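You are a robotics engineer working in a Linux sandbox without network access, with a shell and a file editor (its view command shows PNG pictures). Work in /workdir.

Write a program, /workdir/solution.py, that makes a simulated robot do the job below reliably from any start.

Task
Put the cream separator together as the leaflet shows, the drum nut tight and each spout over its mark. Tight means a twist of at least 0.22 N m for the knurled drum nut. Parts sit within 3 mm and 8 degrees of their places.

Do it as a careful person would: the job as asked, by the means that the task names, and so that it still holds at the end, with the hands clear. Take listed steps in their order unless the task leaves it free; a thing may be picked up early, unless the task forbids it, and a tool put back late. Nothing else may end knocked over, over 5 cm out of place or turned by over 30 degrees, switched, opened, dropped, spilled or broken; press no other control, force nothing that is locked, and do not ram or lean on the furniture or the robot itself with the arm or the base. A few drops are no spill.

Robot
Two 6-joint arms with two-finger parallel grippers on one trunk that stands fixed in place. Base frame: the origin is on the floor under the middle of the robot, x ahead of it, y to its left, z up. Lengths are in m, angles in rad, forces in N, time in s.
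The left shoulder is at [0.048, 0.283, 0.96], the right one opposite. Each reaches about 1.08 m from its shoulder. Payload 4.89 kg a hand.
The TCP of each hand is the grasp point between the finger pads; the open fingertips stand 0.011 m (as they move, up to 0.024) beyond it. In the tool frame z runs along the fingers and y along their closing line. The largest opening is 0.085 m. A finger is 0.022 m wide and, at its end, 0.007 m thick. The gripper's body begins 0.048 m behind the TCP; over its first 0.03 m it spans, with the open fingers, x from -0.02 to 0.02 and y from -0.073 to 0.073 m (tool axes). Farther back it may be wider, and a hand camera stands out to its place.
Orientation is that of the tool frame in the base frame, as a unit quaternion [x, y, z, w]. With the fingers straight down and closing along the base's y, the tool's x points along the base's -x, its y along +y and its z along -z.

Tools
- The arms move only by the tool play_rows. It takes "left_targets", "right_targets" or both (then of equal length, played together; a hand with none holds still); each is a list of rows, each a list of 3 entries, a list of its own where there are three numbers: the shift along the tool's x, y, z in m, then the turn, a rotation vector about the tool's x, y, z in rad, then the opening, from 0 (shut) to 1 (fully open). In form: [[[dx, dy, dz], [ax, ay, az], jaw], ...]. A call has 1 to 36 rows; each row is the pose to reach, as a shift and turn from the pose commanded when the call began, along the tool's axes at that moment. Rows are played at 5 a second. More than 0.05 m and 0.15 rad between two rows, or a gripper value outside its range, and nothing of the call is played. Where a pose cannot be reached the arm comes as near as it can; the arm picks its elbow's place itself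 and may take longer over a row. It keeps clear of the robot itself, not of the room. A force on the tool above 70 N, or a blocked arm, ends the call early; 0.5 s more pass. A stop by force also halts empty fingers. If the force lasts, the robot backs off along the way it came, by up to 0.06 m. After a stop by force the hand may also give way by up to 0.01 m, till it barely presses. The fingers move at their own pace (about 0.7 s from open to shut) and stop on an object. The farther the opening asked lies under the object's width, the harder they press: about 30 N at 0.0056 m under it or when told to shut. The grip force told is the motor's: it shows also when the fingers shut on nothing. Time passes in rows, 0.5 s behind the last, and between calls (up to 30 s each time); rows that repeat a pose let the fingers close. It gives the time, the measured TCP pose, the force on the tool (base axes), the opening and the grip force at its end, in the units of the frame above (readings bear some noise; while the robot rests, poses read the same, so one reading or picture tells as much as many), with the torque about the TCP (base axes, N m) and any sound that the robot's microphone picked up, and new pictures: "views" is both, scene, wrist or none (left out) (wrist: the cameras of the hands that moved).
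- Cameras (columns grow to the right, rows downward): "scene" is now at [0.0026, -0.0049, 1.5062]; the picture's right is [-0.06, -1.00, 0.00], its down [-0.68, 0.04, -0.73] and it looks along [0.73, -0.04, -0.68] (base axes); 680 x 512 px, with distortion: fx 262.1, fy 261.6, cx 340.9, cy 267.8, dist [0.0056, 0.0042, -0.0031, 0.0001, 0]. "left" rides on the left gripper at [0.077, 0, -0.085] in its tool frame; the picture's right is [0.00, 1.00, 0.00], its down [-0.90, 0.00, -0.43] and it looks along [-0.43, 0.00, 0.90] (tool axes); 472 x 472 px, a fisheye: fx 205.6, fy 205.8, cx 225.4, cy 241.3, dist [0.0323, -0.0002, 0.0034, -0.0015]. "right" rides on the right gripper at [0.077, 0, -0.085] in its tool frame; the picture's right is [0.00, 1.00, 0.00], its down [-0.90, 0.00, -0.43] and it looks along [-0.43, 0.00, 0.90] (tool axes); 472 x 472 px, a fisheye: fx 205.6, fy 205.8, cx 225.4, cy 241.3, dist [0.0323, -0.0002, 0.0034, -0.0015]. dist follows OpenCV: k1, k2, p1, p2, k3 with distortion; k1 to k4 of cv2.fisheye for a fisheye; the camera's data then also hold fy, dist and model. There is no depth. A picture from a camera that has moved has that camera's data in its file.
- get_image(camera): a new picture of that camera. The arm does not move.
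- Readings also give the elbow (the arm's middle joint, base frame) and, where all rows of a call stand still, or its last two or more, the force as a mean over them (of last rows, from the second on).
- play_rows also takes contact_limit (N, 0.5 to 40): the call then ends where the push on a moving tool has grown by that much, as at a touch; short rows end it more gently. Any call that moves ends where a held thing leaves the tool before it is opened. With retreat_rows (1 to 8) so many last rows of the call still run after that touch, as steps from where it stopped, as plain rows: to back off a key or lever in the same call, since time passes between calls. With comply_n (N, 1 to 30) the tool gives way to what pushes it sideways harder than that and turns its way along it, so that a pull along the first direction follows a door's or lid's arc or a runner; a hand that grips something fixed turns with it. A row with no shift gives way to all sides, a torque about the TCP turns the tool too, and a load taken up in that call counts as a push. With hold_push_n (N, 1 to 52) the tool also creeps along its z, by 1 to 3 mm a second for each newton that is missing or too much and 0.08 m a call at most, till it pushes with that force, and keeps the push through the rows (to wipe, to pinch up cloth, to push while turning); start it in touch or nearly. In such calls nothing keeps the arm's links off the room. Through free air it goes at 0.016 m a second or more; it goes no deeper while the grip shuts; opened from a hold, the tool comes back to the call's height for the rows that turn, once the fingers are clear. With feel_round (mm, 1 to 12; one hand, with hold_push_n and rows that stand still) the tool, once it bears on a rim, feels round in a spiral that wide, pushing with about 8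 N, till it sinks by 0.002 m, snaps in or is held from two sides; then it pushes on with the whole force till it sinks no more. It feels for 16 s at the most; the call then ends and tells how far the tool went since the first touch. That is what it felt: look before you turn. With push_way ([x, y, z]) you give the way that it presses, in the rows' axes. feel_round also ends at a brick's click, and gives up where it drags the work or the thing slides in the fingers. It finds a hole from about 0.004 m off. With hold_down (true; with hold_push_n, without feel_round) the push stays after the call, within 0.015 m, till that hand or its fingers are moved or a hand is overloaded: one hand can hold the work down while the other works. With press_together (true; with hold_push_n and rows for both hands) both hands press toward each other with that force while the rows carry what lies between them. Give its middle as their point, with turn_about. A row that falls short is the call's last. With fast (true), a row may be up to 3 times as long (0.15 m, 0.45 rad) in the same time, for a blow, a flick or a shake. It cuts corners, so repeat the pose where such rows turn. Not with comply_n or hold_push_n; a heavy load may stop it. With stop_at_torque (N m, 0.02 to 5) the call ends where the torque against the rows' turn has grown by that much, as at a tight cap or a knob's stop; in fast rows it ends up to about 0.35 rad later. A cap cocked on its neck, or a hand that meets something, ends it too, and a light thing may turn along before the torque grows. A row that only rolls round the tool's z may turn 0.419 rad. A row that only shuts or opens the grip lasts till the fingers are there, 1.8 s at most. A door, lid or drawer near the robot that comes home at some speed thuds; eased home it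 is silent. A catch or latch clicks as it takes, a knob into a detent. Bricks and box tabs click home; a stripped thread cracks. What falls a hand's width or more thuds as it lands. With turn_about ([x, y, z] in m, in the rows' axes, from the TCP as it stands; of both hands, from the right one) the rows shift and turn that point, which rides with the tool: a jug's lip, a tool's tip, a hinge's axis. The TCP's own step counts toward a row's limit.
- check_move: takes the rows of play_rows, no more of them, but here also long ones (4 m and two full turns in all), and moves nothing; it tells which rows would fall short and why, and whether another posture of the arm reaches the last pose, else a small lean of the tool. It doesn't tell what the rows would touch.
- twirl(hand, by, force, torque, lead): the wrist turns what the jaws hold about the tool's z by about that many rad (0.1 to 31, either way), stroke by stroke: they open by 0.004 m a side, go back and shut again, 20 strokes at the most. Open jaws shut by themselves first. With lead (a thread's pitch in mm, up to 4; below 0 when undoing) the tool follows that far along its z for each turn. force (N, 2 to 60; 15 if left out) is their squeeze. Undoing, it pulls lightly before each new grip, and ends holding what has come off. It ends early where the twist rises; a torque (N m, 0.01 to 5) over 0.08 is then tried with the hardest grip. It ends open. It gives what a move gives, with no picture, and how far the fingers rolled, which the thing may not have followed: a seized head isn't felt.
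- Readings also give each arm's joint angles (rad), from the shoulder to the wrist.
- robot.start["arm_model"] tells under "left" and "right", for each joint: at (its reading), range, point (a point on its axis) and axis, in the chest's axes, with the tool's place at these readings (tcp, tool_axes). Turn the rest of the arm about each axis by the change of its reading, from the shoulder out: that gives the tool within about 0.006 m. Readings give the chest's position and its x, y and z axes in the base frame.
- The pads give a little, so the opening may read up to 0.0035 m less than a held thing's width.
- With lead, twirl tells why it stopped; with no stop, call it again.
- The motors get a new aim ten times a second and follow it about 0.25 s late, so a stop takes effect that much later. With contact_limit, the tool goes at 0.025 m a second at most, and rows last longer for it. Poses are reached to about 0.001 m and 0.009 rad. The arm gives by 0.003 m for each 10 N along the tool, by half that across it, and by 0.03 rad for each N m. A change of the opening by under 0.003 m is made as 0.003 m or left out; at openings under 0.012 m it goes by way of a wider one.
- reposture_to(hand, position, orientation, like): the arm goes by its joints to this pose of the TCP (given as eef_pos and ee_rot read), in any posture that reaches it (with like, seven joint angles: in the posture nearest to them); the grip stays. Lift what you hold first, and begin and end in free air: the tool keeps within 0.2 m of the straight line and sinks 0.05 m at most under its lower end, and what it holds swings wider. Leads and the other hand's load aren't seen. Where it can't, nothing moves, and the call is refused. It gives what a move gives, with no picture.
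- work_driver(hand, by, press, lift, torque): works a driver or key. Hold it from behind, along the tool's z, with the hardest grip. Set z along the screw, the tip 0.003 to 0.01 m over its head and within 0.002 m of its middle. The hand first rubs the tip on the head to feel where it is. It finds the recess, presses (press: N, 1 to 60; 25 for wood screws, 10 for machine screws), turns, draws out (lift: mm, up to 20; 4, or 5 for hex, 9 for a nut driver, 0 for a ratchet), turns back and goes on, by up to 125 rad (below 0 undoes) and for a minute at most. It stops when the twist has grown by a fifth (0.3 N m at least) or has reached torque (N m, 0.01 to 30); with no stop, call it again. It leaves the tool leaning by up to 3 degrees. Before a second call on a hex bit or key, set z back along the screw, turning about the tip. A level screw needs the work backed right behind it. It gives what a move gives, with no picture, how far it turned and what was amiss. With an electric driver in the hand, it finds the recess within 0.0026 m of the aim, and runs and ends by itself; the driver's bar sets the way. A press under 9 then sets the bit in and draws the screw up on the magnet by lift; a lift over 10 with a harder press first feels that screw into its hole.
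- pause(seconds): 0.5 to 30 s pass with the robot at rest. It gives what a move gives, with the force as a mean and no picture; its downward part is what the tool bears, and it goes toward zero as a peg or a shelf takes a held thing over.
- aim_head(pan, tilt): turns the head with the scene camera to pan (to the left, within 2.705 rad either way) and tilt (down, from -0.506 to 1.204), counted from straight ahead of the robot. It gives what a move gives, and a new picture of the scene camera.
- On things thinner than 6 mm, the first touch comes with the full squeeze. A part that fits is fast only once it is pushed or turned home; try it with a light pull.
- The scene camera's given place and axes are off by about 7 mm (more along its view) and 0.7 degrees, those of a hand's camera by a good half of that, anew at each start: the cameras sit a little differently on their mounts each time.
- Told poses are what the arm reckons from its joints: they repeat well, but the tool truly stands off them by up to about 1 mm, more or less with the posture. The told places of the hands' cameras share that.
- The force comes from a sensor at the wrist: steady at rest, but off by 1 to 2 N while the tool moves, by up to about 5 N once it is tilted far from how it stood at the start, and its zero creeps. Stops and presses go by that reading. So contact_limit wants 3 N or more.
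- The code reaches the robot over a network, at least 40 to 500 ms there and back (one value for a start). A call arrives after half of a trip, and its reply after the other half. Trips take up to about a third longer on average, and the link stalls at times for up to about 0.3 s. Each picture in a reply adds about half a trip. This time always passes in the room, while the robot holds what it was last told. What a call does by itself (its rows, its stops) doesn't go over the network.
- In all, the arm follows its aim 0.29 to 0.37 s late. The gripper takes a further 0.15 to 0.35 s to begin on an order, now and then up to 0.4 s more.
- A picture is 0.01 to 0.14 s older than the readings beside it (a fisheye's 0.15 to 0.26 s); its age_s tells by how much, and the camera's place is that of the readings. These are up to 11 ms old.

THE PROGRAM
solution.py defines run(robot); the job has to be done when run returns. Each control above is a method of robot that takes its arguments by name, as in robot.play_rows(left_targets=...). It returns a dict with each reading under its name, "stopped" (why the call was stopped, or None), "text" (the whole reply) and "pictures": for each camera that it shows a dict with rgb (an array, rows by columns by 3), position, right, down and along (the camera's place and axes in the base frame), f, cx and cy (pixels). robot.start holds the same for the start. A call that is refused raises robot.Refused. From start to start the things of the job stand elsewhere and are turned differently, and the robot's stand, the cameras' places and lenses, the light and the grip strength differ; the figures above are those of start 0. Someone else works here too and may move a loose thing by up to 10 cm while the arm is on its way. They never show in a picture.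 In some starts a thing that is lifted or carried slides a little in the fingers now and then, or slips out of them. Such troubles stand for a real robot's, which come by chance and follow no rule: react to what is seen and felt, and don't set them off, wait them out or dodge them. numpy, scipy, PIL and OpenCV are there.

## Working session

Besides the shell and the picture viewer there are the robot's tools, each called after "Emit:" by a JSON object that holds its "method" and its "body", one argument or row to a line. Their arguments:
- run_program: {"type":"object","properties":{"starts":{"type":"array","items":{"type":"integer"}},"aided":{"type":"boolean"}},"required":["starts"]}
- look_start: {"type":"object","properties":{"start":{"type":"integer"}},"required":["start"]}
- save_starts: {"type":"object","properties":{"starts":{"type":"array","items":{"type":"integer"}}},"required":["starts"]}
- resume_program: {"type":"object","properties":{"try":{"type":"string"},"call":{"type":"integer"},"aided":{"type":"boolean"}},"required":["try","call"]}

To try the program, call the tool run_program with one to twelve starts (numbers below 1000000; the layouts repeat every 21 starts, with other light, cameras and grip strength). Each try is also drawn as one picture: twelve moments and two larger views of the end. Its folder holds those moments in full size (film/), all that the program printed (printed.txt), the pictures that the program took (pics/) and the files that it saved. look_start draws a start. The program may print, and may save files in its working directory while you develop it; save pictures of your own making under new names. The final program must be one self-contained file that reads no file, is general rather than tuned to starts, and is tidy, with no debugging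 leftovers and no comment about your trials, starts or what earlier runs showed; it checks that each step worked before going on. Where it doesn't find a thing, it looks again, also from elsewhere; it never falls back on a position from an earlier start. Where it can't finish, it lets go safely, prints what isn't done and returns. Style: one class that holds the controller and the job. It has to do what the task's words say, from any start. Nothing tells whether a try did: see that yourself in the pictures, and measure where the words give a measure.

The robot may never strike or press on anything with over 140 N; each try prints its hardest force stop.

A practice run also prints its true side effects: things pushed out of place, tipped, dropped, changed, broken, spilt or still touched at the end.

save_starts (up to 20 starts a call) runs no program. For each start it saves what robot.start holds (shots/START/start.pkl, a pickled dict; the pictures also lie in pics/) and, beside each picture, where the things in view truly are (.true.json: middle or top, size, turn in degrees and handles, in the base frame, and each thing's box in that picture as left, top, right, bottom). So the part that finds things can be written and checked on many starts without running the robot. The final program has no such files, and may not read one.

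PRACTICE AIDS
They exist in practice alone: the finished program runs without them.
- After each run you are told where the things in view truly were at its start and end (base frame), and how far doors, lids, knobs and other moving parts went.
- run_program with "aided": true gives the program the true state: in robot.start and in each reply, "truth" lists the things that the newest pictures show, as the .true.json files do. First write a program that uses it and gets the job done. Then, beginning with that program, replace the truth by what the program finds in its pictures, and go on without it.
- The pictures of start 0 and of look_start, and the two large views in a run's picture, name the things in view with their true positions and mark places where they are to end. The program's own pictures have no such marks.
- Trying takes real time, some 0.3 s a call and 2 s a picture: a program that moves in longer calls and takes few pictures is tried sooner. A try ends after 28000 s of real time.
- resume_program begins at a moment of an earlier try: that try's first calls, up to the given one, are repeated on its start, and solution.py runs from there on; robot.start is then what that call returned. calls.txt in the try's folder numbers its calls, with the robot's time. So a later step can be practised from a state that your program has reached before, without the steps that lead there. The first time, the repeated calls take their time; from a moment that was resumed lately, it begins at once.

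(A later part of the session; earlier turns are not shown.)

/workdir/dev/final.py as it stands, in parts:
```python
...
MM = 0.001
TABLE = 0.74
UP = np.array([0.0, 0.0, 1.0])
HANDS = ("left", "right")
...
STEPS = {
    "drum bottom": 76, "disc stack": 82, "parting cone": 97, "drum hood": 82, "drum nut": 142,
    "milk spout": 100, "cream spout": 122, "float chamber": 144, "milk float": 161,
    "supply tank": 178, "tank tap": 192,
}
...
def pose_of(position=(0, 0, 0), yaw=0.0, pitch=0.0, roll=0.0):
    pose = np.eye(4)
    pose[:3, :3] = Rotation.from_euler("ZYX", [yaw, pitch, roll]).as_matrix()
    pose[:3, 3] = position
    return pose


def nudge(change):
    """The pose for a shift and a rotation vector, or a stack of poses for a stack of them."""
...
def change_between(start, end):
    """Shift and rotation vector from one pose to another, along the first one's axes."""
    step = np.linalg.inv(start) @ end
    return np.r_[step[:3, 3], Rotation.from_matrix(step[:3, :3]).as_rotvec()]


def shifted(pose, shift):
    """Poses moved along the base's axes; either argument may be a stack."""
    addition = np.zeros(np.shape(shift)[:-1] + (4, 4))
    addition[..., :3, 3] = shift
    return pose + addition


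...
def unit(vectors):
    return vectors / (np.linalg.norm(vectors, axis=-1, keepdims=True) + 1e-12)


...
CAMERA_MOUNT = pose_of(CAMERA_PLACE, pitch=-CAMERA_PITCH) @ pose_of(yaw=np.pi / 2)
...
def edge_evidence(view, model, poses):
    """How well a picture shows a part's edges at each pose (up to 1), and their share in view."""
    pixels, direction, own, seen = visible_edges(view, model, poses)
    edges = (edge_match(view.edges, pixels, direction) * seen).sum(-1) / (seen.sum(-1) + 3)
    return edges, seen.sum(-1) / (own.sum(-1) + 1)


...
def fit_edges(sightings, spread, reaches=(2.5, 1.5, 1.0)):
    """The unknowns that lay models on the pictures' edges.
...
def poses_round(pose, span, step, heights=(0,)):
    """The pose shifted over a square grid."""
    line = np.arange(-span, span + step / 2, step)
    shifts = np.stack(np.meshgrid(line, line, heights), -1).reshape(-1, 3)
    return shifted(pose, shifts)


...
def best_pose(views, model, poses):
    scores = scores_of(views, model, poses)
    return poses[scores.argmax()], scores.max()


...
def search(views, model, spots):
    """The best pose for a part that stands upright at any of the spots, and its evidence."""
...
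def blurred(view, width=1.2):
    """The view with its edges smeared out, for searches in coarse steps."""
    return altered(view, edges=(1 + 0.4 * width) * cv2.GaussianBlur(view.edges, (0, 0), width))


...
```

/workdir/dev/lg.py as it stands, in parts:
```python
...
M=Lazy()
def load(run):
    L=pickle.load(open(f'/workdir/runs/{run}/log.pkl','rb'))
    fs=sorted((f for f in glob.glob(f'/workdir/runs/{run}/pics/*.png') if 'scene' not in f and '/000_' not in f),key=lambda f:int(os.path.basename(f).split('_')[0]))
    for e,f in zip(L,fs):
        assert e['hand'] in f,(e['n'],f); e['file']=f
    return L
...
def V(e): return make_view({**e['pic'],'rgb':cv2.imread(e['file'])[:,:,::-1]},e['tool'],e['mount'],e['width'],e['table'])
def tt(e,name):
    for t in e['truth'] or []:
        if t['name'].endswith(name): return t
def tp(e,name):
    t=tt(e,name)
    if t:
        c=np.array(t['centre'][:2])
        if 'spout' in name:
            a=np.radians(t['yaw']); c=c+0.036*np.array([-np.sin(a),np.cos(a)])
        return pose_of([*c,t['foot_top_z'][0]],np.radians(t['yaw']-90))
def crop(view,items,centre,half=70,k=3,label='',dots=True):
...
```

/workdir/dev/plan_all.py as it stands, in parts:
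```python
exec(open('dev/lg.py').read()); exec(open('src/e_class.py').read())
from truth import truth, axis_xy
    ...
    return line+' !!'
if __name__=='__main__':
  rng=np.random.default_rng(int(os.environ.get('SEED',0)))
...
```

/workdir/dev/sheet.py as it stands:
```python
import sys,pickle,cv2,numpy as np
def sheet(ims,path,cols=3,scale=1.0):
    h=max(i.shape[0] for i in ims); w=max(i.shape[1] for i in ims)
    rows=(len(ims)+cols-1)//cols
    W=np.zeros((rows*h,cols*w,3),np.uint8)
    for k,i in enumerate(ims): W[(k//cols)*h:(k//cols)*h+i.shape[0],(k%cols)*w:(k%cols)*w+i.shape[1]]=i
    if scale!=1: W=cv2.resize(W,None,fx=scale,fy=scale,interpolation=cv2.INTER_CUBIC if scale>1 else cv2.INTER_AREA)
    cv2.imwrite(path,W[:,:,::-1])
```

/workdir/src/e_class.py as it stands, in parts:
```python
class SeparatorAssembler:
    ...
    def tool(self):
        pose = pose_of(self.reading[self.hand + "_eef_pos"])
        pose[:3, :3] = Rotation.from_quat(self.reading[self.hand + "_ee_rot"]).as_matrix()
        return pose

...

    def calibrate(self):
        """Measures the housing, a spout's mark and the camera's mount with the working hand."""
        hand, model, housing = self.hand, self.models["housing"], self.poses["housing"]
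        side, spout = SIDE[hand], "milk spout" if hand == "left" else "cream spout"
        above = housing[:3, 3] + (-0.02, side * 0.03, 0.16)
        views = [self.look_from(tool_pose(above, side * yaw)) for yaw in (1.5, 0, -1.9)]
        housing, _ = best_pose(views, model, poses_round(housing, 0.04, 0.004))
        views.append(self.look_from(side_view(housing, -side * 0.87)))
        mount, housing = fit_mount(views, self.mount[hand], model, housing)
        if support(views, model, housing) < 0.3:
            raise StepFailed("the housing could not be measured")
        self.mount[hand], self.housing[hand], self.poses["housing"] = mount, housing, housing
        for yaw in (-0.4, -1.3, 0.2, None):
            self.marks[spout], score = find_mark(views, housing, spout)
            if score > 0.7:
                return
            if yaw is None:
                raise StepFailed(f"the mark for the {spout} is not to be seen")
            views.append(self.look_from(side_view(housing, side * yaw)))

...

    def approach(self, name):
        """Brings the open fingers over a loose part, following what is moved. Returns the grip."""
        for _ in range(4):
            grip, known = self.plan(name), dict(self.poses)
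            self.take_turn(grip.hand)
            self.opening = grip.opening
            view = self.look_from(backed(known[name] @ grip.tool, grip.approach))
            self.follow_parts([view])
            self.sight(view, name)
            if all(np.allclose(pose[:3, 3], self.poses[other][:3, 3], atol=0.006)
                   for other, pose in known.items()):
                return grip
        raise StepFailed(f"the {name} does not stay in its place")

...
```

```bash
cd /workdir; grep -h " cal " runs/015_start*/trace.txt | cut -c1-150; grep -v "  sight\|  jaw\|  sits\|INSPECT" runs/015_start32/trace.txt | sed -n '/PLAN milk spout/,$p' | cut -c1-200 | head -120
```

```text
#15 t=38 cal left [ 0.9  1.2 -7.4 -3.2  6.1  2.2] [799.9   0.3 740. ] {'milk spout': 130.0}
#34 t=77 cal right [-1.5  1.6  4.8 -9.1  1.6  1.3] [799.9   0.4 740. ] {'milk spout': 130.0, 'cream spout': 229.5}
#15 t=39 cal left [-3.2  2.7 -5.  -0.4  1.2 -0.1] [800.   -0.1 740. ] {'milk spout': 130.0}
#34 t=78 cal right [-0.   0.7  6.3 -1.9  2.3  3.2] [800.3  -0.3 740. ] {'milk spout': 130.0, 'cream spout': 229.5}
#15 t=35 cal left [ 0.9 -0.4  1.3 -3.1  5.9  1.5] [799.3  50.1 740. ] {'milk spout': 130.0}
#34 t=72 cal right [-2.5  0.5  2.2 -1.5 -3.   0.2] [800.3  49.9 740. ] {'milk spout': 130.0, 'cream spout': 229.5}
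#15 t=41 cal left [ 0.5  0.1 -6.3 -2.5  5.9  2.8] [800.    0.1 740. ] {'milk spout': 130.0}
#34 t=82 cal right [ 0.6 -8.3 -4.6 -2.2  0.7  3.2] [799.9  -0.2 740. ] {'milk spout': 130.0, 'cream spout': 229.5}
#15 t=36 cal left [  0.3  -0.6   7.5 -19.2  -0.8   1.7] [800.   49.6 740. ] {'milk spout': 129.5}
#34 t=73 cal right [-2.4  2.6  2.8  1.  -5.8 -0.6] [799.7  50.4 740. ] {'milk spout': 129.5, 'cream spout': 229.5}
#15 t=36 cal left [-0.8  1.1  2.1 -8.3  8.7  6.5] [799.6  50.5 740. ] {'milk spout': 129.5}
#34 t=76 cal right [ 2.  -1.3 -2.3 -4.6  5.8  1.3] [799.6  50.2 740. ] {'milk spout': 129.5, 'cream spout': 229.5}
#15 t=36 cal left [ 1.5  2.4 -3.3 -3.4 -0.9 -0.8] [800.3   1.7 740. ] {'milk spout': 130.0}
#34 t=72 cal right [ -1.   -2.4   9.  -19.6   1.6   0.1] [800.8   2.  740. ] {'milk spout': 130.0, 'cream spout': 229.5}
#15 t=37 cal left [-1.3  0.3 -4.5 -5.   2.5  0.5] [799.9   0.2 740. ] {'milk spout': 129.5}
#34 t=74 cal right [ 0.4  2.3 -4.3  1.3  2.   1.6] [800.6  -0.1 740. ] {'milk spout': 129.5, 'cream spout': 229.5}
#15 t=39 cal left [-0.3  3.1  4.5 -2.6  6.3  3.6] [799.9   0.8 740. ] {'milk spout': 130.0}
#34 t=78 cal right [-1.2 -0.1 -2.7  4.7 -7.1 -2.9] [800.    0.3 740. ] {'milk spout': 130.0, 'cream spout': 229.5}
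#15 t=38 cal left [-2.1  1.7 -5.3 -4.9  8.5  2.9] [800.  100.5 740. ] {'milk spout': 130.0}
#34 t=79 cal right [ 2.1  2.2 -0.5 -2.8 -1.7 -0.4] [800.2 100.  740. ] {'milk spout': 130.0, 'cream spout': 229.5}
#15 t=41 cal left [ 2.2 -3.7  3.4 -0.  10.7 -1.6] [799.7  50.1 740. ] {'milk spout': 129.5}
#34 t=84 cal right [-1.3 -4.2 -1.6 -2.3  3.9  2.7] [799.7  50.1 740. ] {'milk spout': 129.5, 'cream spout': 231.0}
#15 t=36 cal left [-2.4 -2.  -0.8 -3.6 -2.  -0.4] [800.9   0.2 740. ] {'milk spout': 130.0}
#34 t=72 cal right [-0.8  2.1 -3.9 -2.6 -0.5  1.5] [800.  -0. 740.] {'milk spout': 130.0, 'cream spout': 229.5}
#161 t=465 PLAN milk spout right value 1.35 detour 0 w 22 lean 0 world 0   [-119.9 -207.3    0. ] tilt 0.0 yaw -82 0.7s
#170 t=484   guarded False off goal [-0.4 -0.3 -0.1] F [ 0.  -0.2  0.7]
#174 t=488   load milk spout 0.84 0.82 0.82 kept at [-120.8 -207.1   25.6] tilt 1.1 yaw -82 true [-119.8 -209.3   25. ] tilt 0 yaw -82.0
#177 t=500   load milk spout 0.84 0.77 0.77 kept at [ -0.6  -0.7 166.3] tilt 0.2 yaw 130 true [ -1.7   1.5 162. ] tilt 1 yaw -230.0
#179 t=501   load milk spout 0.84 0.78 0.78 kept at [ -0.2   0.5 162.2] tilt 0.1 yaw 130 true [ -1.7   2.5 158. ] tilt 1 yaw -230.0
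#181 t=510   guarded True off goal [0.1 0.1 6.9] F [-0.4 -2.9  1.3]
#184 t=514 FAILED the milk spout does not seem to sit in its place
#184 t=514   check milk spout edge 0.48 share 0.97 fit 0.50 [  0.5  -0.7   0.9 -28.6   1.6   4.6] true [-1.7  2.5 95. ] tilt 3 yaw -230.0
#184 t=514 RECOVER the milk spout does not seem to sit in its place
#186 t=519 FIND AGAIN milk spout [0.8 0.  0.8]
#199 t=547   locate milk spout 0.52 [ -1.2   0.7 106.2] tilt 1.7 yaw 130 true [-1.7  2.5 95. ] tilt 3 yaw -230.0 32.3s
#199 t=547 FOUND milk spout [ -1.2   0.7 106.2] tilt 1.7 yaw 130 true [-1.7  2.5 95. ] tilt 3 yaw -230.0
#199 t=547 PLAN milk spout right value 1.27 detour 0 w 22 lean 0 world 2   [ -1.2   0.7 106.2] tilt 1.7 yaw 130 0.8s
#207 t=568   guarded False off goal [0.9 0.3 0.5] F [-0.2 -0.2  0.2]
#211 t=572   load milk spout 0.85 0.84 0.84 kept at [ -0.2  -1.4 131.5] tilt 3.0 yaw 129 true [ -1.7   2.5 119. ] tilt 3 yaw -230.0
#213 t=574   load milk spout 0.85 0.84 0.84 kept at [  0.   -0.8 168.3] tilt 0.1 yaw 130 true [ -1.7   2.5 164. ] tilt 0 yaw -230.0
#216 t=577   load milk spout 0.85 0.84 0.84 kept at [  0.7   0.4 162. ] tilt 0.1 yaw 130 true [ -1.2   3.9 157. ] tilt 0 yaw -229.0
#218 t=585   guarded True off goal [ 0.1  0.2 13. ] F [ 2.  -1.9  0.1]
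#220 t=587   load milk spout 0.85 0.64 0.85 SLID [-0.2  0.2  1.4 10.5 22.   4. ] at [  0.4  -0.3 157. ] tilt 1.1 yaw 130 true [ -1.2   2.9 150. ] tilt 1 yaw -229.0
#223 t=590   load milk spout 0.85 0.84 0.84 kept at [ -0.2  -0.5 162.1] tilt 0.1 yaw 130 true [ -1.7   2.5 158. ] tilt 1 yaw -230.0
#225 t=599   guarded True off goal [-0.  -0.9  8. ] F [-1.  -1.4  0.8]
#228 t=603 FAILED the milk spout does not seem to sit in its place
#228 t=603   check milk spout edge 0.40 share 1.00 fit 0.52 [ -0.2   0.2  -0.9 -67.9 -64.2  -7.4] true [ -1.2  -0.9 100. ] tilt 0 yaw -231.0
#228 t=603 RECOVER the milk spout does not seem to sit in its place
#230 t=607 FIND AGAIN milk spout [0.8 0.  0.8]
#243 t=636   locate milk spout 0.55 [ -0.8  -0.5 103.2] tilt 1.4 yaw 129 true [ -1.2  -0.9 100. ] tilt 0 yaw -231.0 35.8s
#243 t=636 FOUND milk spout [ -0.8  -0.5 103.2] tilt 1.4 yaw 129 true [ -1.2  -0.9 100. ] tilt 0 yaw -231.0
#243 t=636 SEATED milk spout true [ -1.2  -0.9 100. ] tilt 0 yaw -231.0
#256 t=674 PLAN cream spout left value -3.74 detour 1 w 42 lean 24 world 24 radial handicap [243.  206.6   0. ] tilt 0.0 yaw 56 1.2s
#263 t=695   guarded False off goal [-0.2 -0.4 -0.3] F [1.  1.4 1.3]
#267 t=699   load cream spout 0.81 0.77 0.77 kept at [244.6 206.1  25.4] tilt 0.8 yaw 58 true [244.1 204.2  24. ] tilt 1 yaw 56.0
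#272 t=705   load cream spout 0.81 0.74 0.74 kept at [129.3 257.3  15.6] tilt 0.2 yaw 45 true [128.9 256.5  15. ] tilt 0 yaw 43.0
#274 t=710   guarded True off goal [0.4 0.2 5.2] F [0.7 1.4 0.7]
#276 t=714 SET DOWN cream spout [129.2 258.    0. ] tilt 0.0 yaw 45
#276 t=714 PLAN cream spout left value 1.15 detour 0 w 22 lean 8 world 8   [129.2 258.    0. ] tilt 0.0 yaw 45 0.5s
#282 t=725   guarded False off goal [-0.2  0.2 -0.2] F [0.8 0.7 0.4]
#286 t=729   load cream spout 0.89 0.88 0.88 kept at [129.1 258.6  25.5] tilt 0.2 yaw 45 true [129.3 257.   25. ] tilt 0 yaw 44.0
#289 t=738   load cream spout 0.89 0.82 0.82 kept at [ -2.2   0.3 167.7] tilt 0.2 yaw -130 true [ -2.2  -1.8 167. ] tilt 0 yaw -131.0
#293 t=742   load cream spout 0.89 0.82 0.82 kept at [ -0.1  -0.9 161.6] tilt 0.1 yaw -131 true [ -0.2  -2.8 162. ] tilt 0 yaw -131.0
#295 t=749   guarded True off goal [-0.1 -0.4  5.1] F [-0.4 -0.2  0.2]
#298 t=753 SEATED cream spout true [ -0.2  -2.8 122. ] tilt 0 yaw -131.0
#311 t=783   check cream spout edge 0.56 share 0.85 fit 0.68 [  1.    0.8   1.2 -18.9 -13.6   0.1] true [ -0.2  -2.8 122. ] tilt 0 yaw -131.0
#311 t=783 PLAN float chamber right value 1.76 detour 0 w 58 lean 0 world 0   [  71.9 -168.5    0. ] tilt 0.0 yaw 0 1.0s
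#317 t=798   guarded False off goal [-0.2  0.4 -0. ] F [ 0.5 -1.   0.3]
#321 t=802   load float chamber 0.76 0.74 0.74 kept at [  69.7 -173.3   25. ] tilt 0.2 yaw 0 true [  71.2 -172.    25. ] tilt 0 yaw -46.0
#323 t=806   load float chamber 0.76 0.68 0.68 kept at [ -0.3   0.6 168.1] tilt 0.3 yaw 10 true [  1.2   2.  167. ] tilt 0 yaw -36.0
#327 t=810   load float chamber 0.76 0.68 0.68 kept at [ -0.1   0.2 162. ] tilt 0.4 yaw 10 true [  1.2   2.  161. ] tilt 0 yaw -36.0
#329 t=814   guarded True off goal [0.3 0.2 7.5] F [-0.1 -0.8  0.3]
#332 t=818 SEATED float chamber true [  0.2   0.  144. ] tilt 0 yaw -36.0
#344 t=842   check float chamber edge 0.50 share 0.95 fit 0.59 [ 1.2 -0.9  2.7 24.8  4.1  8.8] true [  0.2   0.  144. ] tilt 0 yaw -36.0
#344 t=842 PLAN milk float left value 0.62 detour 0 w 14 lean 0 world 0   [-80.1 475.7   0. ] tilt 0.0 yaw -0 1.0s
#351 t=860   guarded False off goal [ 0. -0.  0.] F [0.3 0.3 0.9]
#355 t=864   load milk float 0.77 0.72 0.72 kept at [-80.  476.5  25.1] tilt 0.2 yaw 0 true [-79.8 475.   25. ] tilt 0 yaw -57.0
#357 t=870   load milk float 0.77 0.69 0.69 kept at [ -1.2   0.3 197.8] tilt 0.2 yaw -30 true [ -1.8  -1.  198. ] tilt 0 yaw -87.0
#361 t=873   load milk float 0.77 0.63 0.63 kept at [ -0.4  -0.6 191.3] tilt 0.4 yaw -30 true [ -0.8  -2.  191. ] tilt 0 yaw -87.0
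#363 t=879   guarded True off goal [-0.1  0.   5.1] F [0.3 0.3 0.4]
#366 t=883 SEATED milk float true [ -0.8  -2.  161. ] tilt 0 yaw -88.0
#379 t=912   check milk float edge 0.58 share 0.85 fit 0.78 [  0.6  -2.    1.4 -22.4  26.9  -0.4] true [ -0.8  -2.  161. ] tilt 0 yaw -88.0
#379 t=912 PLAN supply tank right value 1.73 detour 0 w 20 lean 0 world 0   [  81.6 -406.6    0. ] tilt 0.0 yaw -0 0.4s
#388 t=932   guarded False off goal [-0.1  0.2 -0. ] F [ 0.1 -0.4  0.1]
   #391 play_rows  ['stopped in row 5 (right hand): the held thing left the tool; the commanded pose is now the measured one']
#392 t=937 FAILED the supply tank slipped out of the fingers
#392 t=937 DROP supply tank 0/5 [  79.7 -406.9   25.4] tilt 0.1 yaw 0 move
#392 t=937 RECOVER the supply tank slipped out of the fingers
#394 t=941 FIND AGAIN supply tank [ 0.9 -0.4  0.8]
#406 t=964   locate supply tank 0.54 [  84.7 -404.4    3. ] tilt 1.5 yaw -1 true [  84.2 -405.     0. ] tilt 0 yaw -181.0 35.1s
#406 t=964 FOUND supply tank [  84.7 -404.4    0. ] tilt 0.0 yaw -1 true [  84.2 -405.     0. ] tilt 0 yaw -181.0
#419 t=1003 PLAN supply tank right value 1.73 detour 0 w 20 lean 0 world 0   [  84.7 -404.4    0. ] tilt 0.0 yaw -1 0.5s
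#427 t=1022   guarded False off goal [ 0.2 -0.1 -0.6] F [ 0.4 -0.4  0.3]
#431 t=1026   load supply tank 0.78 0.77 0.77 kept at [  81.3 -404.9   25.1] tilt 0.1 yaw -1 true [  84.2 -405.    25. ] tilt 0 yaw -181.0
#433 t=1031   load supply tank 0.78 0.50 0.66 SLID [  0.1   0.3   4.4   0.4 -21.5  -0. ] at [ -0.5   0.8 201.4] tilt 1.1 yaw 20 true [  2.2   2.  197. ] tilt 0 yaw -160.0
#435 t=1033   load supply tank 0.78 0.62 0.62 kept at [ -0.1  -0.1 190.7] tilt 0.1 yaw 20 true [  3.2   1.  185. ] tilt 1 yaw -160.0
#437 t=1036   guarded True off goal [-0.3 -0.3 11.7] F [ 0.  -0.7 -0.3]
#439 t=1038   load supply tank 0.78 0.63 0.63 kept at [ -0.4  -0.5 188.9] tilt 0.1 yaw 20 true [  3.2   1.  181. ] tilt 2 yaw -160.0
#441 t=1039   load supply tank 0.78 0.63 0.63 kept at [  0.5  -0.3 191. ] tilt 0.1 yaw 20 true [  4.2   1.  183. ] tilt 2 yaw -160.0
#443 t=1043   guarded True off goal [ 0.2  0.2 12.3] F [ 0.2 -0.7 -2. ]
#445 t=1044   load supply tank 0.78 0.61 0.61 kept at [  0.1  -0.2 188.8] tilt 0.1 yaw 20 true [  4.2   2.  180. ] tilt 3 yaw -160.0
#449 t=1048   load supply tank 0.78 0.63 0.63 kept at [  0.7  -0.2 190.8] tilt 0.3 yaw 20 true [  4.2   2.  182. ] tilt 3 yaw -160.0
#451 t=1051   guarded True off goal [-0.3  0.3 12.9] F [ 0.2 -0.4 -1.3]
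#453 t=1052   load supply tank 0.78 0.62 0.62 kept at [  0.9  -0.  189.1] tilt 0.3 yaw 20 true [  5.2   2.  180. ] tilt 3 yaw -160.0
#457 t=1056   load supply tank 0.78 0.63 0.63 kept at [ -1.7  -0.3 191.1] tilt 0.2 yaw 20 true [  2.2   1.  182. ] tilt 3 yaw -159.0
#459 t=1060   guarded True off goal [-0.  -0.  11.8] F [-0.1 -0.7 -2.5]
#461 t=1061   load supply tank 0.78 0.65 0.65 kept at [ -1.2  -0.4 188.5] tilt 0.4 yaw 20 true [  2.2   1.  184. ] tilt 0 yaw -159.0
#465 t=1065   load supply tank 0.78 0.64 0.64 kept at [  0.1   1.8 191. ] tilt 0.3 yaw 20 true [  3.2   3.  186. ] tilt 1 yaw -160.0
#467 t=1068   guarded True off goal [-0.5 -0.3 11.5] F [-0.7 -3.4 -1. ]
#469 t=1070   load supply tank 0.78 0.61 0.61 kept at [  0.5   2.1 188.2] tilt 0.5 yaw 20 true [  4.2   3.  181. ] tilt 2 yaw -159.0
#472 t=1072   load supply tank 0.78 0.64 0.64 kept at [ -0.4  -1.2 191.2] tilt 0.3 yaw 20 true [  4.2   0.  183. ] tilt 3 yaw -159.0
#474 t=1076   guarded True off goal [-0.2  0.4 11. ] F [ 0.1 -0.8 -2.3]
#476 t=1077   load supply tank 0.78 0.61 0.61 kept at [ -0.2  -0.7 188.4] tilt 0.2 yaw 20 true [  3.2   0.  184. ] tilt 0 yaw -160.0
#476 t=1077 FAILED the supply tank does not go down to its seat
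#476 t=1077 RECOVER the supply tank does not go down to its seat
#478 t=1079   load supply tank 0.78 0.65 0.65 kept at [ -0.2  -0.6 212.4] tilt 0.2 yaw 20 true [  3.2   0.  208. ] tilt 0 yaw -160.0
#481 t=1088   load supply tank 0.78 0.71 0.71 kept at [-110.8 -191.5   15.1] tilt 0.3 yaw -0 true [-107.8 -192.    11. ] tilt 0 yaw -180.0
#483 t=1092   guarded True off goal [-0.1  0.2  8.6] F [ 1.2 -0.7 -0.5]
#485 t=1097 SET DOWN supply tank [-110.8 -192.     0. ] tilt 0.0 yaw 0
#497 t=1120 PLAN supply tank right value 1.73 detour 0 w 20 lean 0 world 0   [-110.8 -192.     0. ] tilt 0.0 yaw 0 0.4s
#505 t=1139   guarded False off goal [-0.5 -0.2 -0. ] F [ 0.4 -0.9  0. ]
#509 t=1143   load supply tank 0.67 0.58 0.58 kept at [-111.1 -190.8   24.8] tilt 0.2 yaw -0 true [-107.8 -190.    25. ] tilt 0 yaw -180.0
   #510 play_rows  ['heard: thud', 'stopped in row 11 (right hand): the held thing left the tool; the commanded pose is now the measured one']
#511 t=1150 FAILED the supply tank slipped out of the fingers
#511 t=1150 DROP supply tank 0/22 [ -45.1 -248.6  216.8] tilt 0.4 yaw 0 seat
#511 t=1150 RECOVER the supply tank slipped out of the fingers
#513 t=1154 FIND AGAIN supply tank [ 0.8 -0.2  1. ]
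#525 t=1178   locate supply tank 0.55 [ -22.9 -276.4    2.9] tilt 1.9 yaw -0 true [ -22.8 -276.     0. ] tilt 0 yaw -182.0 26.3s
#525 t=1178 FOUND supply tank [ -22.9 -276.4    0. ] tilt 0.0 yaw -0 true [ -22.8 -276.     0. ] tilt 0 yaw -182.0
#538 t=1217 PLAN supply tank right value 1.73 detour 0 w 20 lean 0 world 0   [ -22.9 -276.4    0. ] tilt 0.0 yaw -0 0.5s
#544 t=1233   guarded False off goal [ 0.4  0.4 -0.4] F [ 0.2 -0.4  0.5]
#548 t=1238   load supply tank 0.73 0.71 0.71 kept at [ -26.1 -276.    25.3] tilt 0.2 yaw -0 true [ -23.8 -275.    25. ] tilt 0 yaw -182.0
#550 t=1242   load supply tank 0.73 0.50 0.60 SLID [ -2.4   0.2  -0.5   1.2 281.3  -0.2] at [ -1.8  -0.4 197. ] tilt 16.0 yaw 20 true [  3.2   2.  197. ] tilt 0 yaw -162.0
#553 t=1245   load supply tank 0.73 0.51 0.69 SLID [  -2.1    0.9    3.2    1.5 -145.4    0.4] at [ -2.5  -0.1 194.4] tilt 8.3 yaw 20 true [ -4.8  -2.  176. ] tilt 10 yaw -162.0
#555 t=1247   load supply tank 0.73 0.71 0.71 kept at [  0.4   0.3 191. ] tilt 0.2 yaw 20 true [  3.2   1.  185. ] tilt 2 yaw -162.0
#557 t=1251   guarded True off goal [ 0.1 -0.3  9.1] F [-2.2 -1.3 -2. ]
#560 t=1256 SEATED supply tank true [  2.2   0.  178. ] tilt 0 yaw -163.0
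#572 t=1280   check supply tank edge 0.51 share 0.90 fit 0.50 [-0.6  0.3 -1.5 -4.7  7.6  0.3] true [  2.2   0.  178. ] tilt 0 yaw -163.0
#572 t=1280 PLAN tank tap right value 1.53 detour 0 w 26 lean 16 world 16   [ -62.6 -507.4    0. ] tilt 0.0 yaw 0 1.0s
#579 t=1297   guarded False off goal [ 0.3 -0.3  0.3] F [0.6 0.2 0.8]
#583 t=1301   load tank tap 0.81 0.81 0.81 kept at [ -62.  -507.4   24.8] tilt 0.2 yaw 0 true [ -60.8 -508.    25. ] tilt 0 yaw -46.0
#585 t=1308   load tank tap 0.81 0.73 0.73 kept at [ -0.7   1.  271.2] tilt 0.2 yaw 40 true [  1.2   1.  271. ] tilt 0 yaw -6.0
#589 t=1311   load tank tap 0.81 0.72 0.72 kept at [ -0.5   0.8 266.3] tilt 0.2 yaw 40 true [  1.2   1.  266. ] tilt 0 yaw -6.0
#592 t=1322   guarded True off goal [0.2 0.  5.3] F [1.  0.2 0.4]
```

```bash
cd /workdir; cat > dev/err.py <<'E'
import sys,re,glob,numpy as np
np.set_printoptions(precision=1,suppress=True,linewidth=220)
def v(s): return np.array([float(x) for x in s.split()])
for d in sorted(glob.glob(f'/workdir/runs/{sys.argv[1]}_start*'),key=lambda s:int(s.split('start')[-1])):
    S={};G={};P={};F={};prev=''
    for l in open(d+'/trace.txt'):
        m=re.search(r'sight (\w+ \w+) .*?\[(.*?)\] tilt (\S+).*true \[(.*?)\] tilt 0',l)
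        if m: S[m[1]]=(v(m[2])-v(m[4]))[:2]
        m=re.search(r'  load (\w+ \w+) .* at \[(.*?)\] tilt (\S+).*true \[(.*?)\] tilt [01] ',l)
        if m and 'jaw' in prev: G[m[1]]=(v(m[2])-v(m[4]))[:2]
        elif m: P[m[1]]=(v(m[2])-v(m[4]))[:2]
        m=re.search(r'SEATED (\w+ \w+) true \[(.*?)\]',l)
        if m: F[m[1]]=v(m[2])[:2]
        prev=l
    f=lambda D:' '.join(f"{n.split()[0][0]+n.split()[1][0]}{e[0]:+.0f}{e[1]:+.0f}" if np.hypot(*e)>1.5 else '.' for n,e in D.items())
    print(d[-7:],'sight',f(S),'| grasp',f(G),'| place',f(P),'| end',f(F))
E
python dev/err.py 015; python dev/err.py 013; grep "SEATED" runs/015_start32/trace.txt | head -5
```

```text
start22 sight . . . . . . . . . . . | grasp . . . . . . . . . . | place . . . . . . . . . . . | end . . . . . . . . . . .
start23 sight . . . . . . . . . . . | grasp . . . . . . . . . . . | place . . . . . . . . . . . | end . . . . . . . . . . .
start26 sight . . . . . . . . . . . | grasp . . . . . . . . . . . | place . . . . . . . . . . . | end . . . . . . . . . . tt-2-1
start28 sight . . . . . . . . . . . | grasp . . . . . . . . . . . | place . . . . . . . . . . . | end . . . . . . . . . . .
start29 sight . ds-1+2 . . . ms-0-3 cs-2+1 . . . . | grasp . ds-0+2 . . dn+0+2 . cs-2+1 . . . . | place . . . dh-1+1 . ms+1-3 cs+3+1 . . . . | end . . . dh+1-1 . . cs-2-1 . mf-1-1 . .
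start31 sight . . . . . . . . . . . | grasp . . . . . . . . . . | place . . . . . . . . . . . | end . . . . . . . . . . .
start32 sight . . . . dn+0+2 ms-1+2 cs+0+2 fc-1-1 . st-4+0 . | grasp . . pc-1+2 . . ms-1+2 cs-0+2 fc-2-1 mf-0+2 st-2-1 . | place . ds+0+2 pc+1+2 . . ms+2-3 cs+0+2 fc-1-2 . st-5-2 tt-2-0 | end db-1-2 ds-1-2 pc-2-2 dh-1-2 dn-1-2 . cs-0-3 . mf-1-2 st+2+0 .
start33 sight . . . . . . . . . . . | grasp . . . . . . . . . . . | place . . . . . . . . . . . | end . . . . . . . . . . .
start35 sight . . . . . . . . . . . | grasp . . . . . . . . . . . | place . . . . . . . . . . . | end . . . . . . . . . . .
start36 sight . . . . . . . . . . . | grasp . . . . dn+2-0 . . . . . . | place . . . . dn+2+0 . . . . . . | end . . . . . . . . . . .
start37 sight . . . . . . . . . . . | grasp . . . . . . . . . . . | place . . . . . . . . . . . | end . . . . . . . . . . .
start38 sight db+2+0 . . . . . cs+1+1 . . . . | grasp . . . . dn+1+1 . cs+1+1 . . . . | place . . . . . . . . . . . | end . . . . . . . . . . .
_start0 sight . . . . . . . . . . . | grasp . . . . . . . . . . | place . . . . . . . . . . . | end . . . . . . . . . . .
_start3 sight . . . . . . . . . . . | grasp . . . . . . . . . . . | place . . . . . . . . . . . | end . . . . . . . . . st+1-1 .
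_start4 sight . . . . . . . . . . . | grasp . . . . . . . . . . . | place . . . . . . . . . . . | end . . . . . . . . . . .
_start6 sight . . . . . . . . . . | grasp . . . . . . . . . | place . . . . . . . . . . . | end . . . . . . . . . . .
_start9 sight . . . . . . . . . . . | grasp . . . . . . . . . . | place . . pc+2+1 . . . . . . . . | end . . . . . . . . . . .
start13 sight . . . . . . . . . . . | grasp . . . . . . . . . st-1+1 . | place db-1+1 . . . . . . . . . . | end . . . . . . . . mf-1-1 st+2-0 tt-1-1
#67 t=137 SEATED drum bottom true [-0.8 -2.  76. ] tilt 0 yaw 7.0
#89 t=175 SEATED disc stack true [-0.8 -2.  82. ] tilt 0 yaw -126.0
#110 t=214 SEATED parting cone true [-1.8 -2.  97. ] tilt 0 yaw 64.0
#130 t=250 SEATED drum hood true [-0.8 -2.  82. ] tilt 0 yaw -9.0
#161 t=465 SEATED drum nut true [ -0.8  -2.  142. ] tilt 0 yaw -63.0
```

```bash
cd /workdir; export OMP_NUM_THREADS=1; cat > dev/t1.py <<'E'
exec(open('dev/lg.py').read())
ims=[]
for run,hand in (('015_start32','right'),('015_start29','left')):
    L=load(run); es=[e for e in L if e['hand']==hand]; cal=[e for e in es if 'calibrate' in e['why']]; after=es[len(cal)]
    H=after['housing'][hand]
    for e in cal[:4]:
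        v=V({**e,'mount':after['mount']}); ims.append(crop(v,[(M['housing'],H)],H[:3,3]+0.07*UP,half=110,k=1.6,label=f"{run[-2:]} {edge_evidence(v,M['housing'],H)[0]:.2f}"))
cv2.imwrite('dev/o.png',np.vstack([np.hstack(ims[:4]),np.hstack(ims[4:])])[:,:,::-1])
E
timeout 300 python dev/t1.py
```

```text
(no output)
```

View /workdir/dev/o.png

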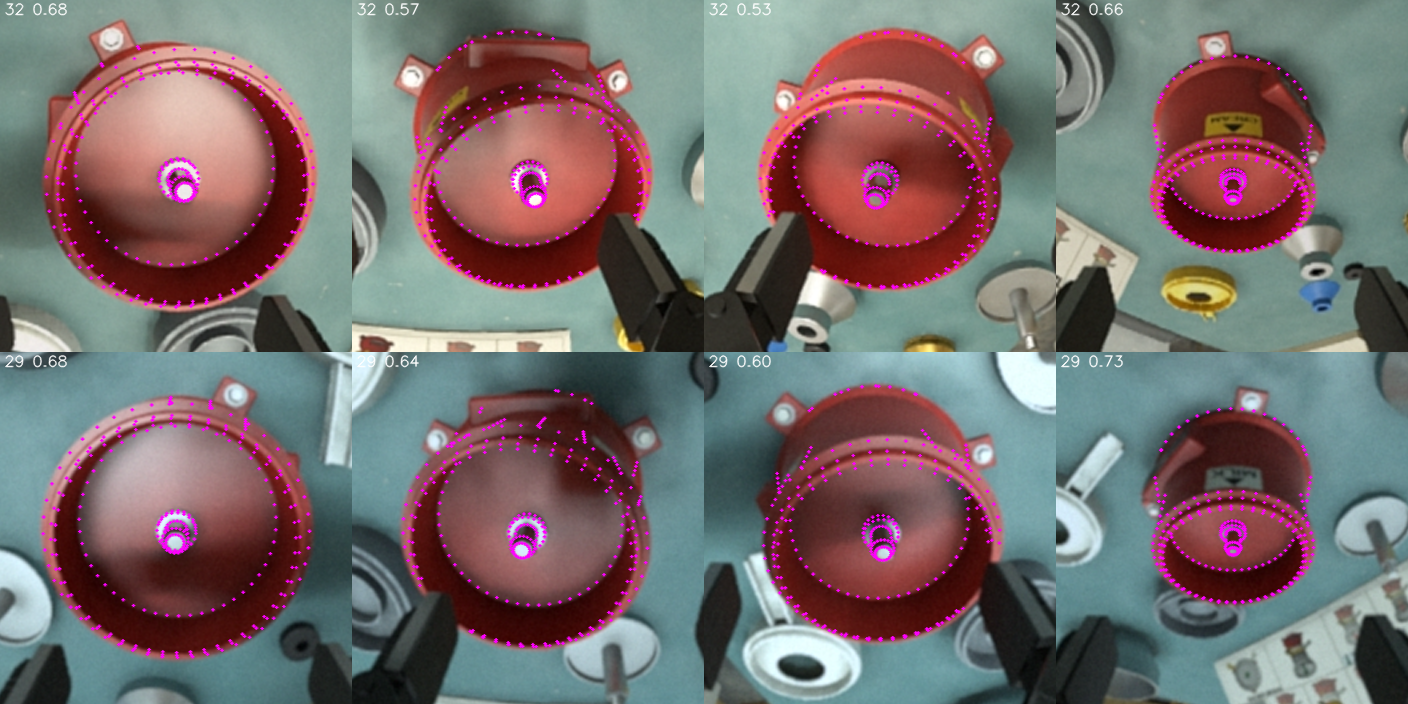

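```bash
cd /workdir; export OMP_NUM_THREADS=1; cat > dev/truecal.py <<'E'
exec(open('dev/lg.py').read())
def true_housing(L):
    H=L[-1]['poses']['housing']; return pose_of([*(np.round(H[:2,3]/0.05)*0.05),TABLE])
def true_items(e,H):
    out=[('housing',H)] if not e['seated'] else []
    for n in STEPS:
        t=tt(e,n)
        if t and t['tilt']==0 and n not in e['seated'] and abs(t['foot_top_z'][0]-TABLE)<0.001 and not (e['load'] and e['load']['name']==n): out.append((n,tp(e,n)))
    return out
def true_mount(L,hand):
    H=true_housing(L); es=[e for e in L if e['hand']==hand and not e['load'] and ('calibrate' in e['why'] or 'survey' in e['why'] or 'approach' in e['why'])][:16]
    m0=[e for e in L if e['hand']==hand][-1]['mount']; S=[]
    for e in es:
        v=V({**e,'mount':m0})
        S+=[(v,M[n],p) for n,p in true_items(e,H) if edge_evidence(v,M[n],p)[1]>0.6 and np.linalg.norm(p[:3,3]-v.camera[:3,3])<0.42]
    def sightings(c):
        for v,m,p in S:
            v.camera=v.tool@m0@nudge(c); yield v,m,p
    c=fit_edges(sightings,[0.01]*3+[0.02]*3,(3,2.5,2,1.5,1.5,1,1,1))
    sc=np.mean([edge_evidence(*s)[0] for s in sightings(0*c)]),np.mean([edge_evidence(*s)[0] for s in sightings(c)])
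    return m0,m0@nudge(c),sc
if __name__=='__main__':
  R=pickle.load(open('dev/truecal.pkl','rb')) if os.path.exists('dev/truecal.pkl') else {}
  for run in sys.argv[1:]:
    L=load(run)
    for hand in HANDS:
        m0,m,sc=true_mount(L,hand); R[run,hand]=m
        print(run,hand,'used',np.round(change_between(CAMERA_MOUNT,m0)*1000,1),'true',np.round(change_between(CAMERA_MOUNT,m)*1000,1),'%.2f %.2f'%sc,flush=True)
  pickle.dump(R,open('dev/truecal.pkl','wb'))
E
timeout 570 python dev/truecal.py 015_start{32,29,22,23,26,28,31,33,35,36,37,38}
```

```text
015_start32 left used [ 1.5  2.4 -3.3 -3.4 -0.9 -0.8] true [ 1.1  2.2 -3.4 -5.  -4.6  3.6] 0.64 0.68
015_start32 right used [ -1.   -2.4   9.  -19.6   1.6   0.1] true [-1.1  0.8 13.7 -5.  -0.9 -5.2] 0.54 0.71
015_start29 left used [  0.3  -0.6   7.5 -19.2  -0.8   1.7] true [-1.7  2.4 10.6 -3.6  7.7  0.1] 0.60 0.69
015_start29 right used [-2.4  2.6  2.8  1.  -5.8 -0.6] true [-2.2  2.5  2.8  1.  -8.8  1.9] 0.69 0.70
015_start22 left used [ 0.9  1.2 -7.4 -3.2  6.1  2.2] true [ 1.6  1.2 -7.4 -3.7  2.   6.5] 0.66 0.68
015_start22 right used [-1.5  1.6  4.8 -9.1  1.6  1.3] true [-2.   2.2  4.9 -6.8  3.3 -1.9] 0.68 0.69
015_start23 left used [-3.2  2.7 -5.  -0.4  1.2 -0.1] true [-2.9  3.  -5.2  1.3  0.2  2.3] 0.70 0.70
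015_start23 right used [-0.   0.7  6.3 -1.9  2.3  3.2] true [-0.2  0.6  6.4 -0.9  4.2  3.5] 0.69 0.69
015_start26 left used [ 0.9 -0.4  1.3 -3.1  5.9  1.5] true [ 1.7 -0.1  1.2 -3.   2.7  2.1] 0.68 0.68
015_start26 right used [-2.5  0.5  2.2 -1.5 -3.   0.2] true [-3.3  0.5  2.1 -0.9  0.6 -1.9] 0.69 0.70
015_start28 left used [ 0.5  0.1 -6.3 -2.5  5.9  2.8] true [ 0.8  0.  -6.5 -3.3  4.2  5.4] 0.71 0.72
015_start28 right used [ 0.6 -8.3 -4.6 -2.2  0.7  3.2] true [ 0.3 -7.8 -4.9  0.4  2.1 -1.7] 0.71 0.74
015_start31 left used [-0.8  1.1  2.1 -8.3  8.7  6.5] true [-0.9  1.2  2.2 -8.3  8.   5.5] 0.71 0.71
015_start31 right used [ 2.  -1.3 -2.3 -4.6  5.8  1.3] true [ 1.6 -0.3 -2.7 -0.4  6.3 -2.4] 0.68 0.70
015_start33 left used [-1.3  0.3 -4.5 -5.   2.5  0.5] true [-1.2  0.4 -4.8 -4.5  2.   1. ] 0.73 0.73
015_start33 right used [ 0.4  2.3 -4.3  1.3  2.   1.6] true [-0.1  2.2 -4.4  2.7  5.  -4. ] 0.67 0.70
015_start35 left used [-0.3  3.1  4.5 -2.6  6.3  3.6] true [0.7 3.9 4.3 1.7 0.8 4.4] 0.71 0.72
015_start35 right used [-1.2 -0.1 -2.7  4.7 -7.1 -2.9] true [-0.6  0.3 -2.7  7.  -9.9 -4.9] 0.71 0.71
015_start36 left used [-2.1  1.7 -5.3 -4.9  8.5  2.9] true [-2.2  1.1 -5.2 -7.9  8.2 -0.8] 0.63 0.64
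015_start36 right used [ 2.1  2.2 -0.5 -2.8 -1.7 -0.4] true [ 2.3  2.3 -0.5 -2.3 -2.4 -1.1] 0.69 0.69
015_start37 left used [ 2.2 -3.7  3.4 -0.  10.7 -1.6] true [ 2.1 -3.   3.4  3.4 11.3 -6.8] 0.67 0.70
015_start37 right used [-1.3 -4.2 -1.6 -2.3  3.9  2.7] true [-0.4 -4.5 -1.4 -2.8 -0.8  8.4] 0.64 0.68
015_start38 left used [-2.4 -2.  -0.8 -3.6 -2.  -0.4] true [-1.9 -1.9 -1.3 -0.9 -5.9  2.3] 0.65 0.68
015_start38 right used [-0.8  2.1 -3.9 -2.6 -0.5  1.5] true [-0.3  2.1 -3.9 -2.3 -3.3  2.4] 0.67 0.67
```

```bash
cd /workdir; export OMP_NUM_THREADS=1; timeout 570 python dev/truecal.py 013_start{0,3,4,6,9,13} 014_start{1,5,7,8,10,11,12,14} | cut -c1-140
```

```text
013_start0 left used [-2.9  1.6 -3.4 -6.2 10.1  4.7] true [-2.6  2.1 -3.4 -5.5 10.2  1.7] 0.69 0.70
013_start0 right used [-0.7  3.5 -1.5 -1.3 -0.7 -0.3] true [-1.2  3.7 -1.6  0.2  1.4 -5. ] 0.68 0.70
013_start3 left used [ 9.3 -0.9  0.9 -6.3  4.1  2.2] true [ 9.7 -0.8  1.1 -5.5  2.1  1.5] 0.70 0.70
013_start3 right used [-0.8  1.2  0.7 -1.  -1.4  1.8] true [-1.   1.   0.7 -2.1 -2.   5. ] 0.68 0.69
013_start4 left used [-3.5 -1.2 -0.   0.6  7.   3.6] true [-3.9 -1.1 -0.3  2.3  8.4  1.2] 0.69 0.71
013_start4 right used [ 0.4  2.3 -5.7  0.4  1.5  0.8] true [-0.1  2.8 -5.6  3.1  3.4 -1.5] 0.66 0.67
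013_start6 left used [-2.1  2.5  0.5  5.3 -3.9 -2. ] true [-2.   2.2  0.5  5.4 -3.3 -1.6] 0.71 0.71
013_start6 right used [-0.2 -4.9 -4.5  0.2 -8.3 -1.6] true [ 0.1 -5.2 -4.2  0.4 -9.1  2.3] 0.69 0.69
013_start9 left used [-2.3 -0.6 -0.8  0.2 -2.8 -1.6] true [-1.7 -0.8 -0.4 -0.2 -5.7 -4.1] 0.67 0.69
013_start9 right used [0.  0.3 2.6 3.5 9.7 4.3] true [0.4 0.7 2.4 5.9 9.4 5.7] 0.65 0.66
013_start13 left used [-0.6  0.1 -5.7 -7.1 -0.1 -0.2] true [-0.1  0.4 -5.9 -4.2 -3.2  1.9] 0.68 0.69
013_start13 right used [-1.3 -1.5  7.  -7.1 -1.5  2. ] true [-2.1  0.4  7.8  3.9 -0.2  3.7] 0.68 0.70
014_start1 left used [ 1.7 -2.9 -0.6 -7.9 -5.6 -3.1] true [ 2.3 -2.7 -0.5 -6.8 -7.8 -1.7] 0.68 0.69
014_start1 right used [-0.3  1.1  2.3 -2.8 -2.2  1. ] true [-0.5  1.2  2.1 -0.3  0.3 -1.9] 0.70 0.72
014_start5 left used [-1.3  1.8 -6.2 -1.7  1.5 -0. ] true [-2.   1.1 -6.4 -3.6  0.2  1.5] 0.66 0.68
014_start5 right used [ 4.2  3.5 -0.1 -0.5  8.9  0.8] true [ 4.1  3.9 -0.4  2.  10.6 -4.6] 0.69 0.71
014_start7 left used [-3.2 -0.9 -4.  -9.9  0.8  1.8] true [-2.6 -0.8 -3.9 -9.1 -1.6  4.7] 0.71 0.73
014_start7 right used [-2.4  1.1  6.2  3.9 -3.4  1.8] true [-1.7  1.1  6.   4.3 -7.8  6.7] 0.71 0.73
014_start8 left used [-1.  -0.4 -7.8 -1.   1.5 -0.1] true [-1.  -1.4 -7.8 -3.5  0.5 -0.5] 0.71 0.72
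014_start8 right used [ 4.6  0.1  4.3 -3.   8.2  3.2] true [ 4.2 -0.   4.1 -3.2  9.6  2. ] 0.69 0.69
014_start10 left used [-2.5  0.4  0.9  0.   5.9  2.4] true [-2.1  0.6  1.   1.5  4.1  3.7] 0.67 0.67
014_start10 right used [-1.4  2.5  2.1 -0.3 -4.7  0.1] true [-1.6  3.   2.1  2.2 -2.4 -1.1] 0.65 0.65
014_start11 left used [-2.4  1.9 -0.5 -2.9 -1.1  0.3] true [-2.1  1.4 -0.7 -4.  -4.6  7.3] 0.67 0.71
014_start11 right used [ 3.2  3.5 -4.6 -0.4 -0.3  0.8] true [ 3.6  3.2 -4.7 -0.9 -2.1  3.1] 0.65 0.65
014_start12 left used [-2.3 -0.6 -0.6 -5.8 -4.9  0.5] true [-2.6 -0.2 -0.5 -3.4 -3.6 -3.7] 0.70 0.72
014_start12 right used [ 3.1 -1.9 -0.1 -6.3 -2.5 -1.6] true [ 2.9 -2.6  0.  -8.7 -0.1 -3.2] 0.67 0.68
014_start14 left used [-2.9 -0.5 -0.9 -3.2 -1.2 -4. ] true [-2.9 -0.7 -1.2 -2.5 -4.1  0.9] 0.64 0.67
014_start14 right used [-1.5  2.8  5.   4.1 -3.9 -1.2] true [-1.5  3.1  4.8  5.9 -3.2 -2. ] 0.70 0.70
```

```bash
cd /workdir; export OMP_NUM_THREADS=1; cat > dev/caltest.py <<'E'
exec(open('dev/truecal.py').read().split("if __name__")[0])
R=pickle.load(open('dev/truecal.pkl','rb'))
if os.path.exists('dev/new.py'): exec(open('dev/new.py').read())
def errs(m,true):
    out=[]
    for p in ([0,0,0.03],[0.06,0,0.03],[-0.06,0,0.03],[0,0.07,0.03],[0,-0.07,0.03]):
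        ray=m[:3,:3]@(np.linalg.inv(true)@[*p,1])[:3]; q=m[:3,3]+ray*(p[2]-m[2,3])/ray[2]; out.append(np.linalg.norm(q-p)*1000)
    return out[0],max(out)
rows=[]; part=int(sys.argv[1]); N=int(os.environ.get('N',4))
for (run,hand),true in list(R.items())[part::2]:
    L=load(run); H=true_housing(L); es=[e for e in L if e['hand']==hand]
    cal=[e for e in es if 'calibrate' in e['why']][:4]+[e for e in es if 'survey' in e['why']][:N-4]
    views=[V({**e,'mount':CAMERA_MOUNT}) for e in cal]; t=time.time()
    h0,_=best_pose(views[:3],M['housing'],poses_round(cal[0]['poses']['housing'],0.04,0.004))
    m,h=fit_mount(views,CAMERA_MOUNT,M['housing'],h0)
    rows.append([*errs(m,true),np.linalg.norm((h-H)[:3,3])*1000,np.mean([edge_evidence(v,M['housing'],h)[0] for v in views]),time.time()-t])
    if rows[-1][1]>1.3 or rows[-1][2]>1.1: print(run,hand,np.array(rows[-1]),np.round(change_between(true,m)*1000,1))
rows=np.array(rows); print('mean',rows.mean(0),'max',rows.max(0),'min ev',rows[:,3].min())
E
cat > dev/new.py <<'E'
def fit_mount(views, mount, model, housing):
    """The camera's true mount and the housing's pose, from pictures of it all round."""
    middle, sighted = np.array([0, 0, model.height, 1]), []
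    for view in views:
        depths = np.arange(-6, 7)[:, None, None] * 0.003 * unit((housing - view.camera)[:3, 3])
        poses = shifted(poses_round(housing, 0.012, 0.003), depths[::2]).reshape(-1, 4, 4)
        pose, _ = best_pose([blurred(view)], model, poses)
        poses = shifted(poses_round(pose, 0.002, MM), depths / 2).reshape(-1, 4, 4)
        pose, _ = best_pose([view], model, poses)
        sighted.append(np.linalg.inv(view.camera) @ pose @ middle)
    spread = np.r_[0.003, 0.003, 0.008, [0.005] * 3, 0.02, 0.02]

    def misfit(change):
        place = shifted(housing, [*change[6:], 0]) @ middle
        errors = [(np.linalg.inv(view.tool @ mount @ nudge(change)) @ place - seen)[:3]
                  / (0.0005, 0.0005, 0.0015) for view, seen in zip(views, sighted)]
        return np.r_[np.concatenate(errors), change / spread]

    rough = least_squares(misfit, np.zeros(8), loss="soft_l1", x_scale=spread).x

    def sightings(change):
        for view in views:
            view.camera = view.tool @ mount @ nudge(rough + change)
            yield view, model, shifted(housing, [*(rough + change)[6:], 0])

    change = fit_edges(sightings, spread / 2, (1.5, 1.5, 1.0, 1.0))
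    return mount @ nudge(rough + change), list(sightings(change))[0][2]
E
(timeout 280 python dev/caltest.py 0 > dev/o1.txt &) ; timeout 280 python dev/caltest.py 1 > dev/o2.txt; sleep 5; cat dev/o1.txt dev/o2.txt
(N=5 timeout 280 python dev/caltest.py 0 > dev/o1.txt &) ; N=5 timeout 280 python dev/caltest.py 1 > dev/o2.txt; sleep 5; cat dev/o1.txt dev/o2.txt
```

```text
015_start32 left [1.   1.38 1.72 0.74 1.76] [ 0.3  0.2  0.1  1.6  4.2 -4.6]
014_start5 left [1.15 1.22 1.35 0.72 1.01] [ 0.9  0.7  0.2  2.   0.9 -1.8]
014_start14 left [0.67 0.94 1.15 0.71 1.06] [ 0.2  0.3  0.3 -0.1  2.5 -4. ]
mean [0.37 0.58 0.53 0.73 1.07] max [1.15 1.38 1.72 0.76 1.76] min ev 0.6834973955133019
mean [0.26 0.5  0.4  0.72 1.05] max [0.6  1.02 0.76 0.74 1.83] min ev 0.6948289783013337
015_start32 left [1.01 1.22 1.65 0.74 2.11] [ 0.6  0.3  0.   2.5  2.8 -2.3]
013_start3 left [1.54 1.57 1.19 0.66 1.19] [-2.3  0.7 -0.8  3.2  6.5  3.2]
014_start5 left [1.08 1.17 1.32 0.71 1.35] [ 0.6  0.6  0.2  1.4  2.3 -1.3]
mean [0.39 0.51 0.53 0.72 1.32] max [1.54 1.57 1.65 0.75 2.11] min ev 0.6562767165751595
mean [0.25 0.37 0.38 0.72 1.33] max [0.54 0.73 0.69 0.74 2.12] min ev 0.691880576622163
```

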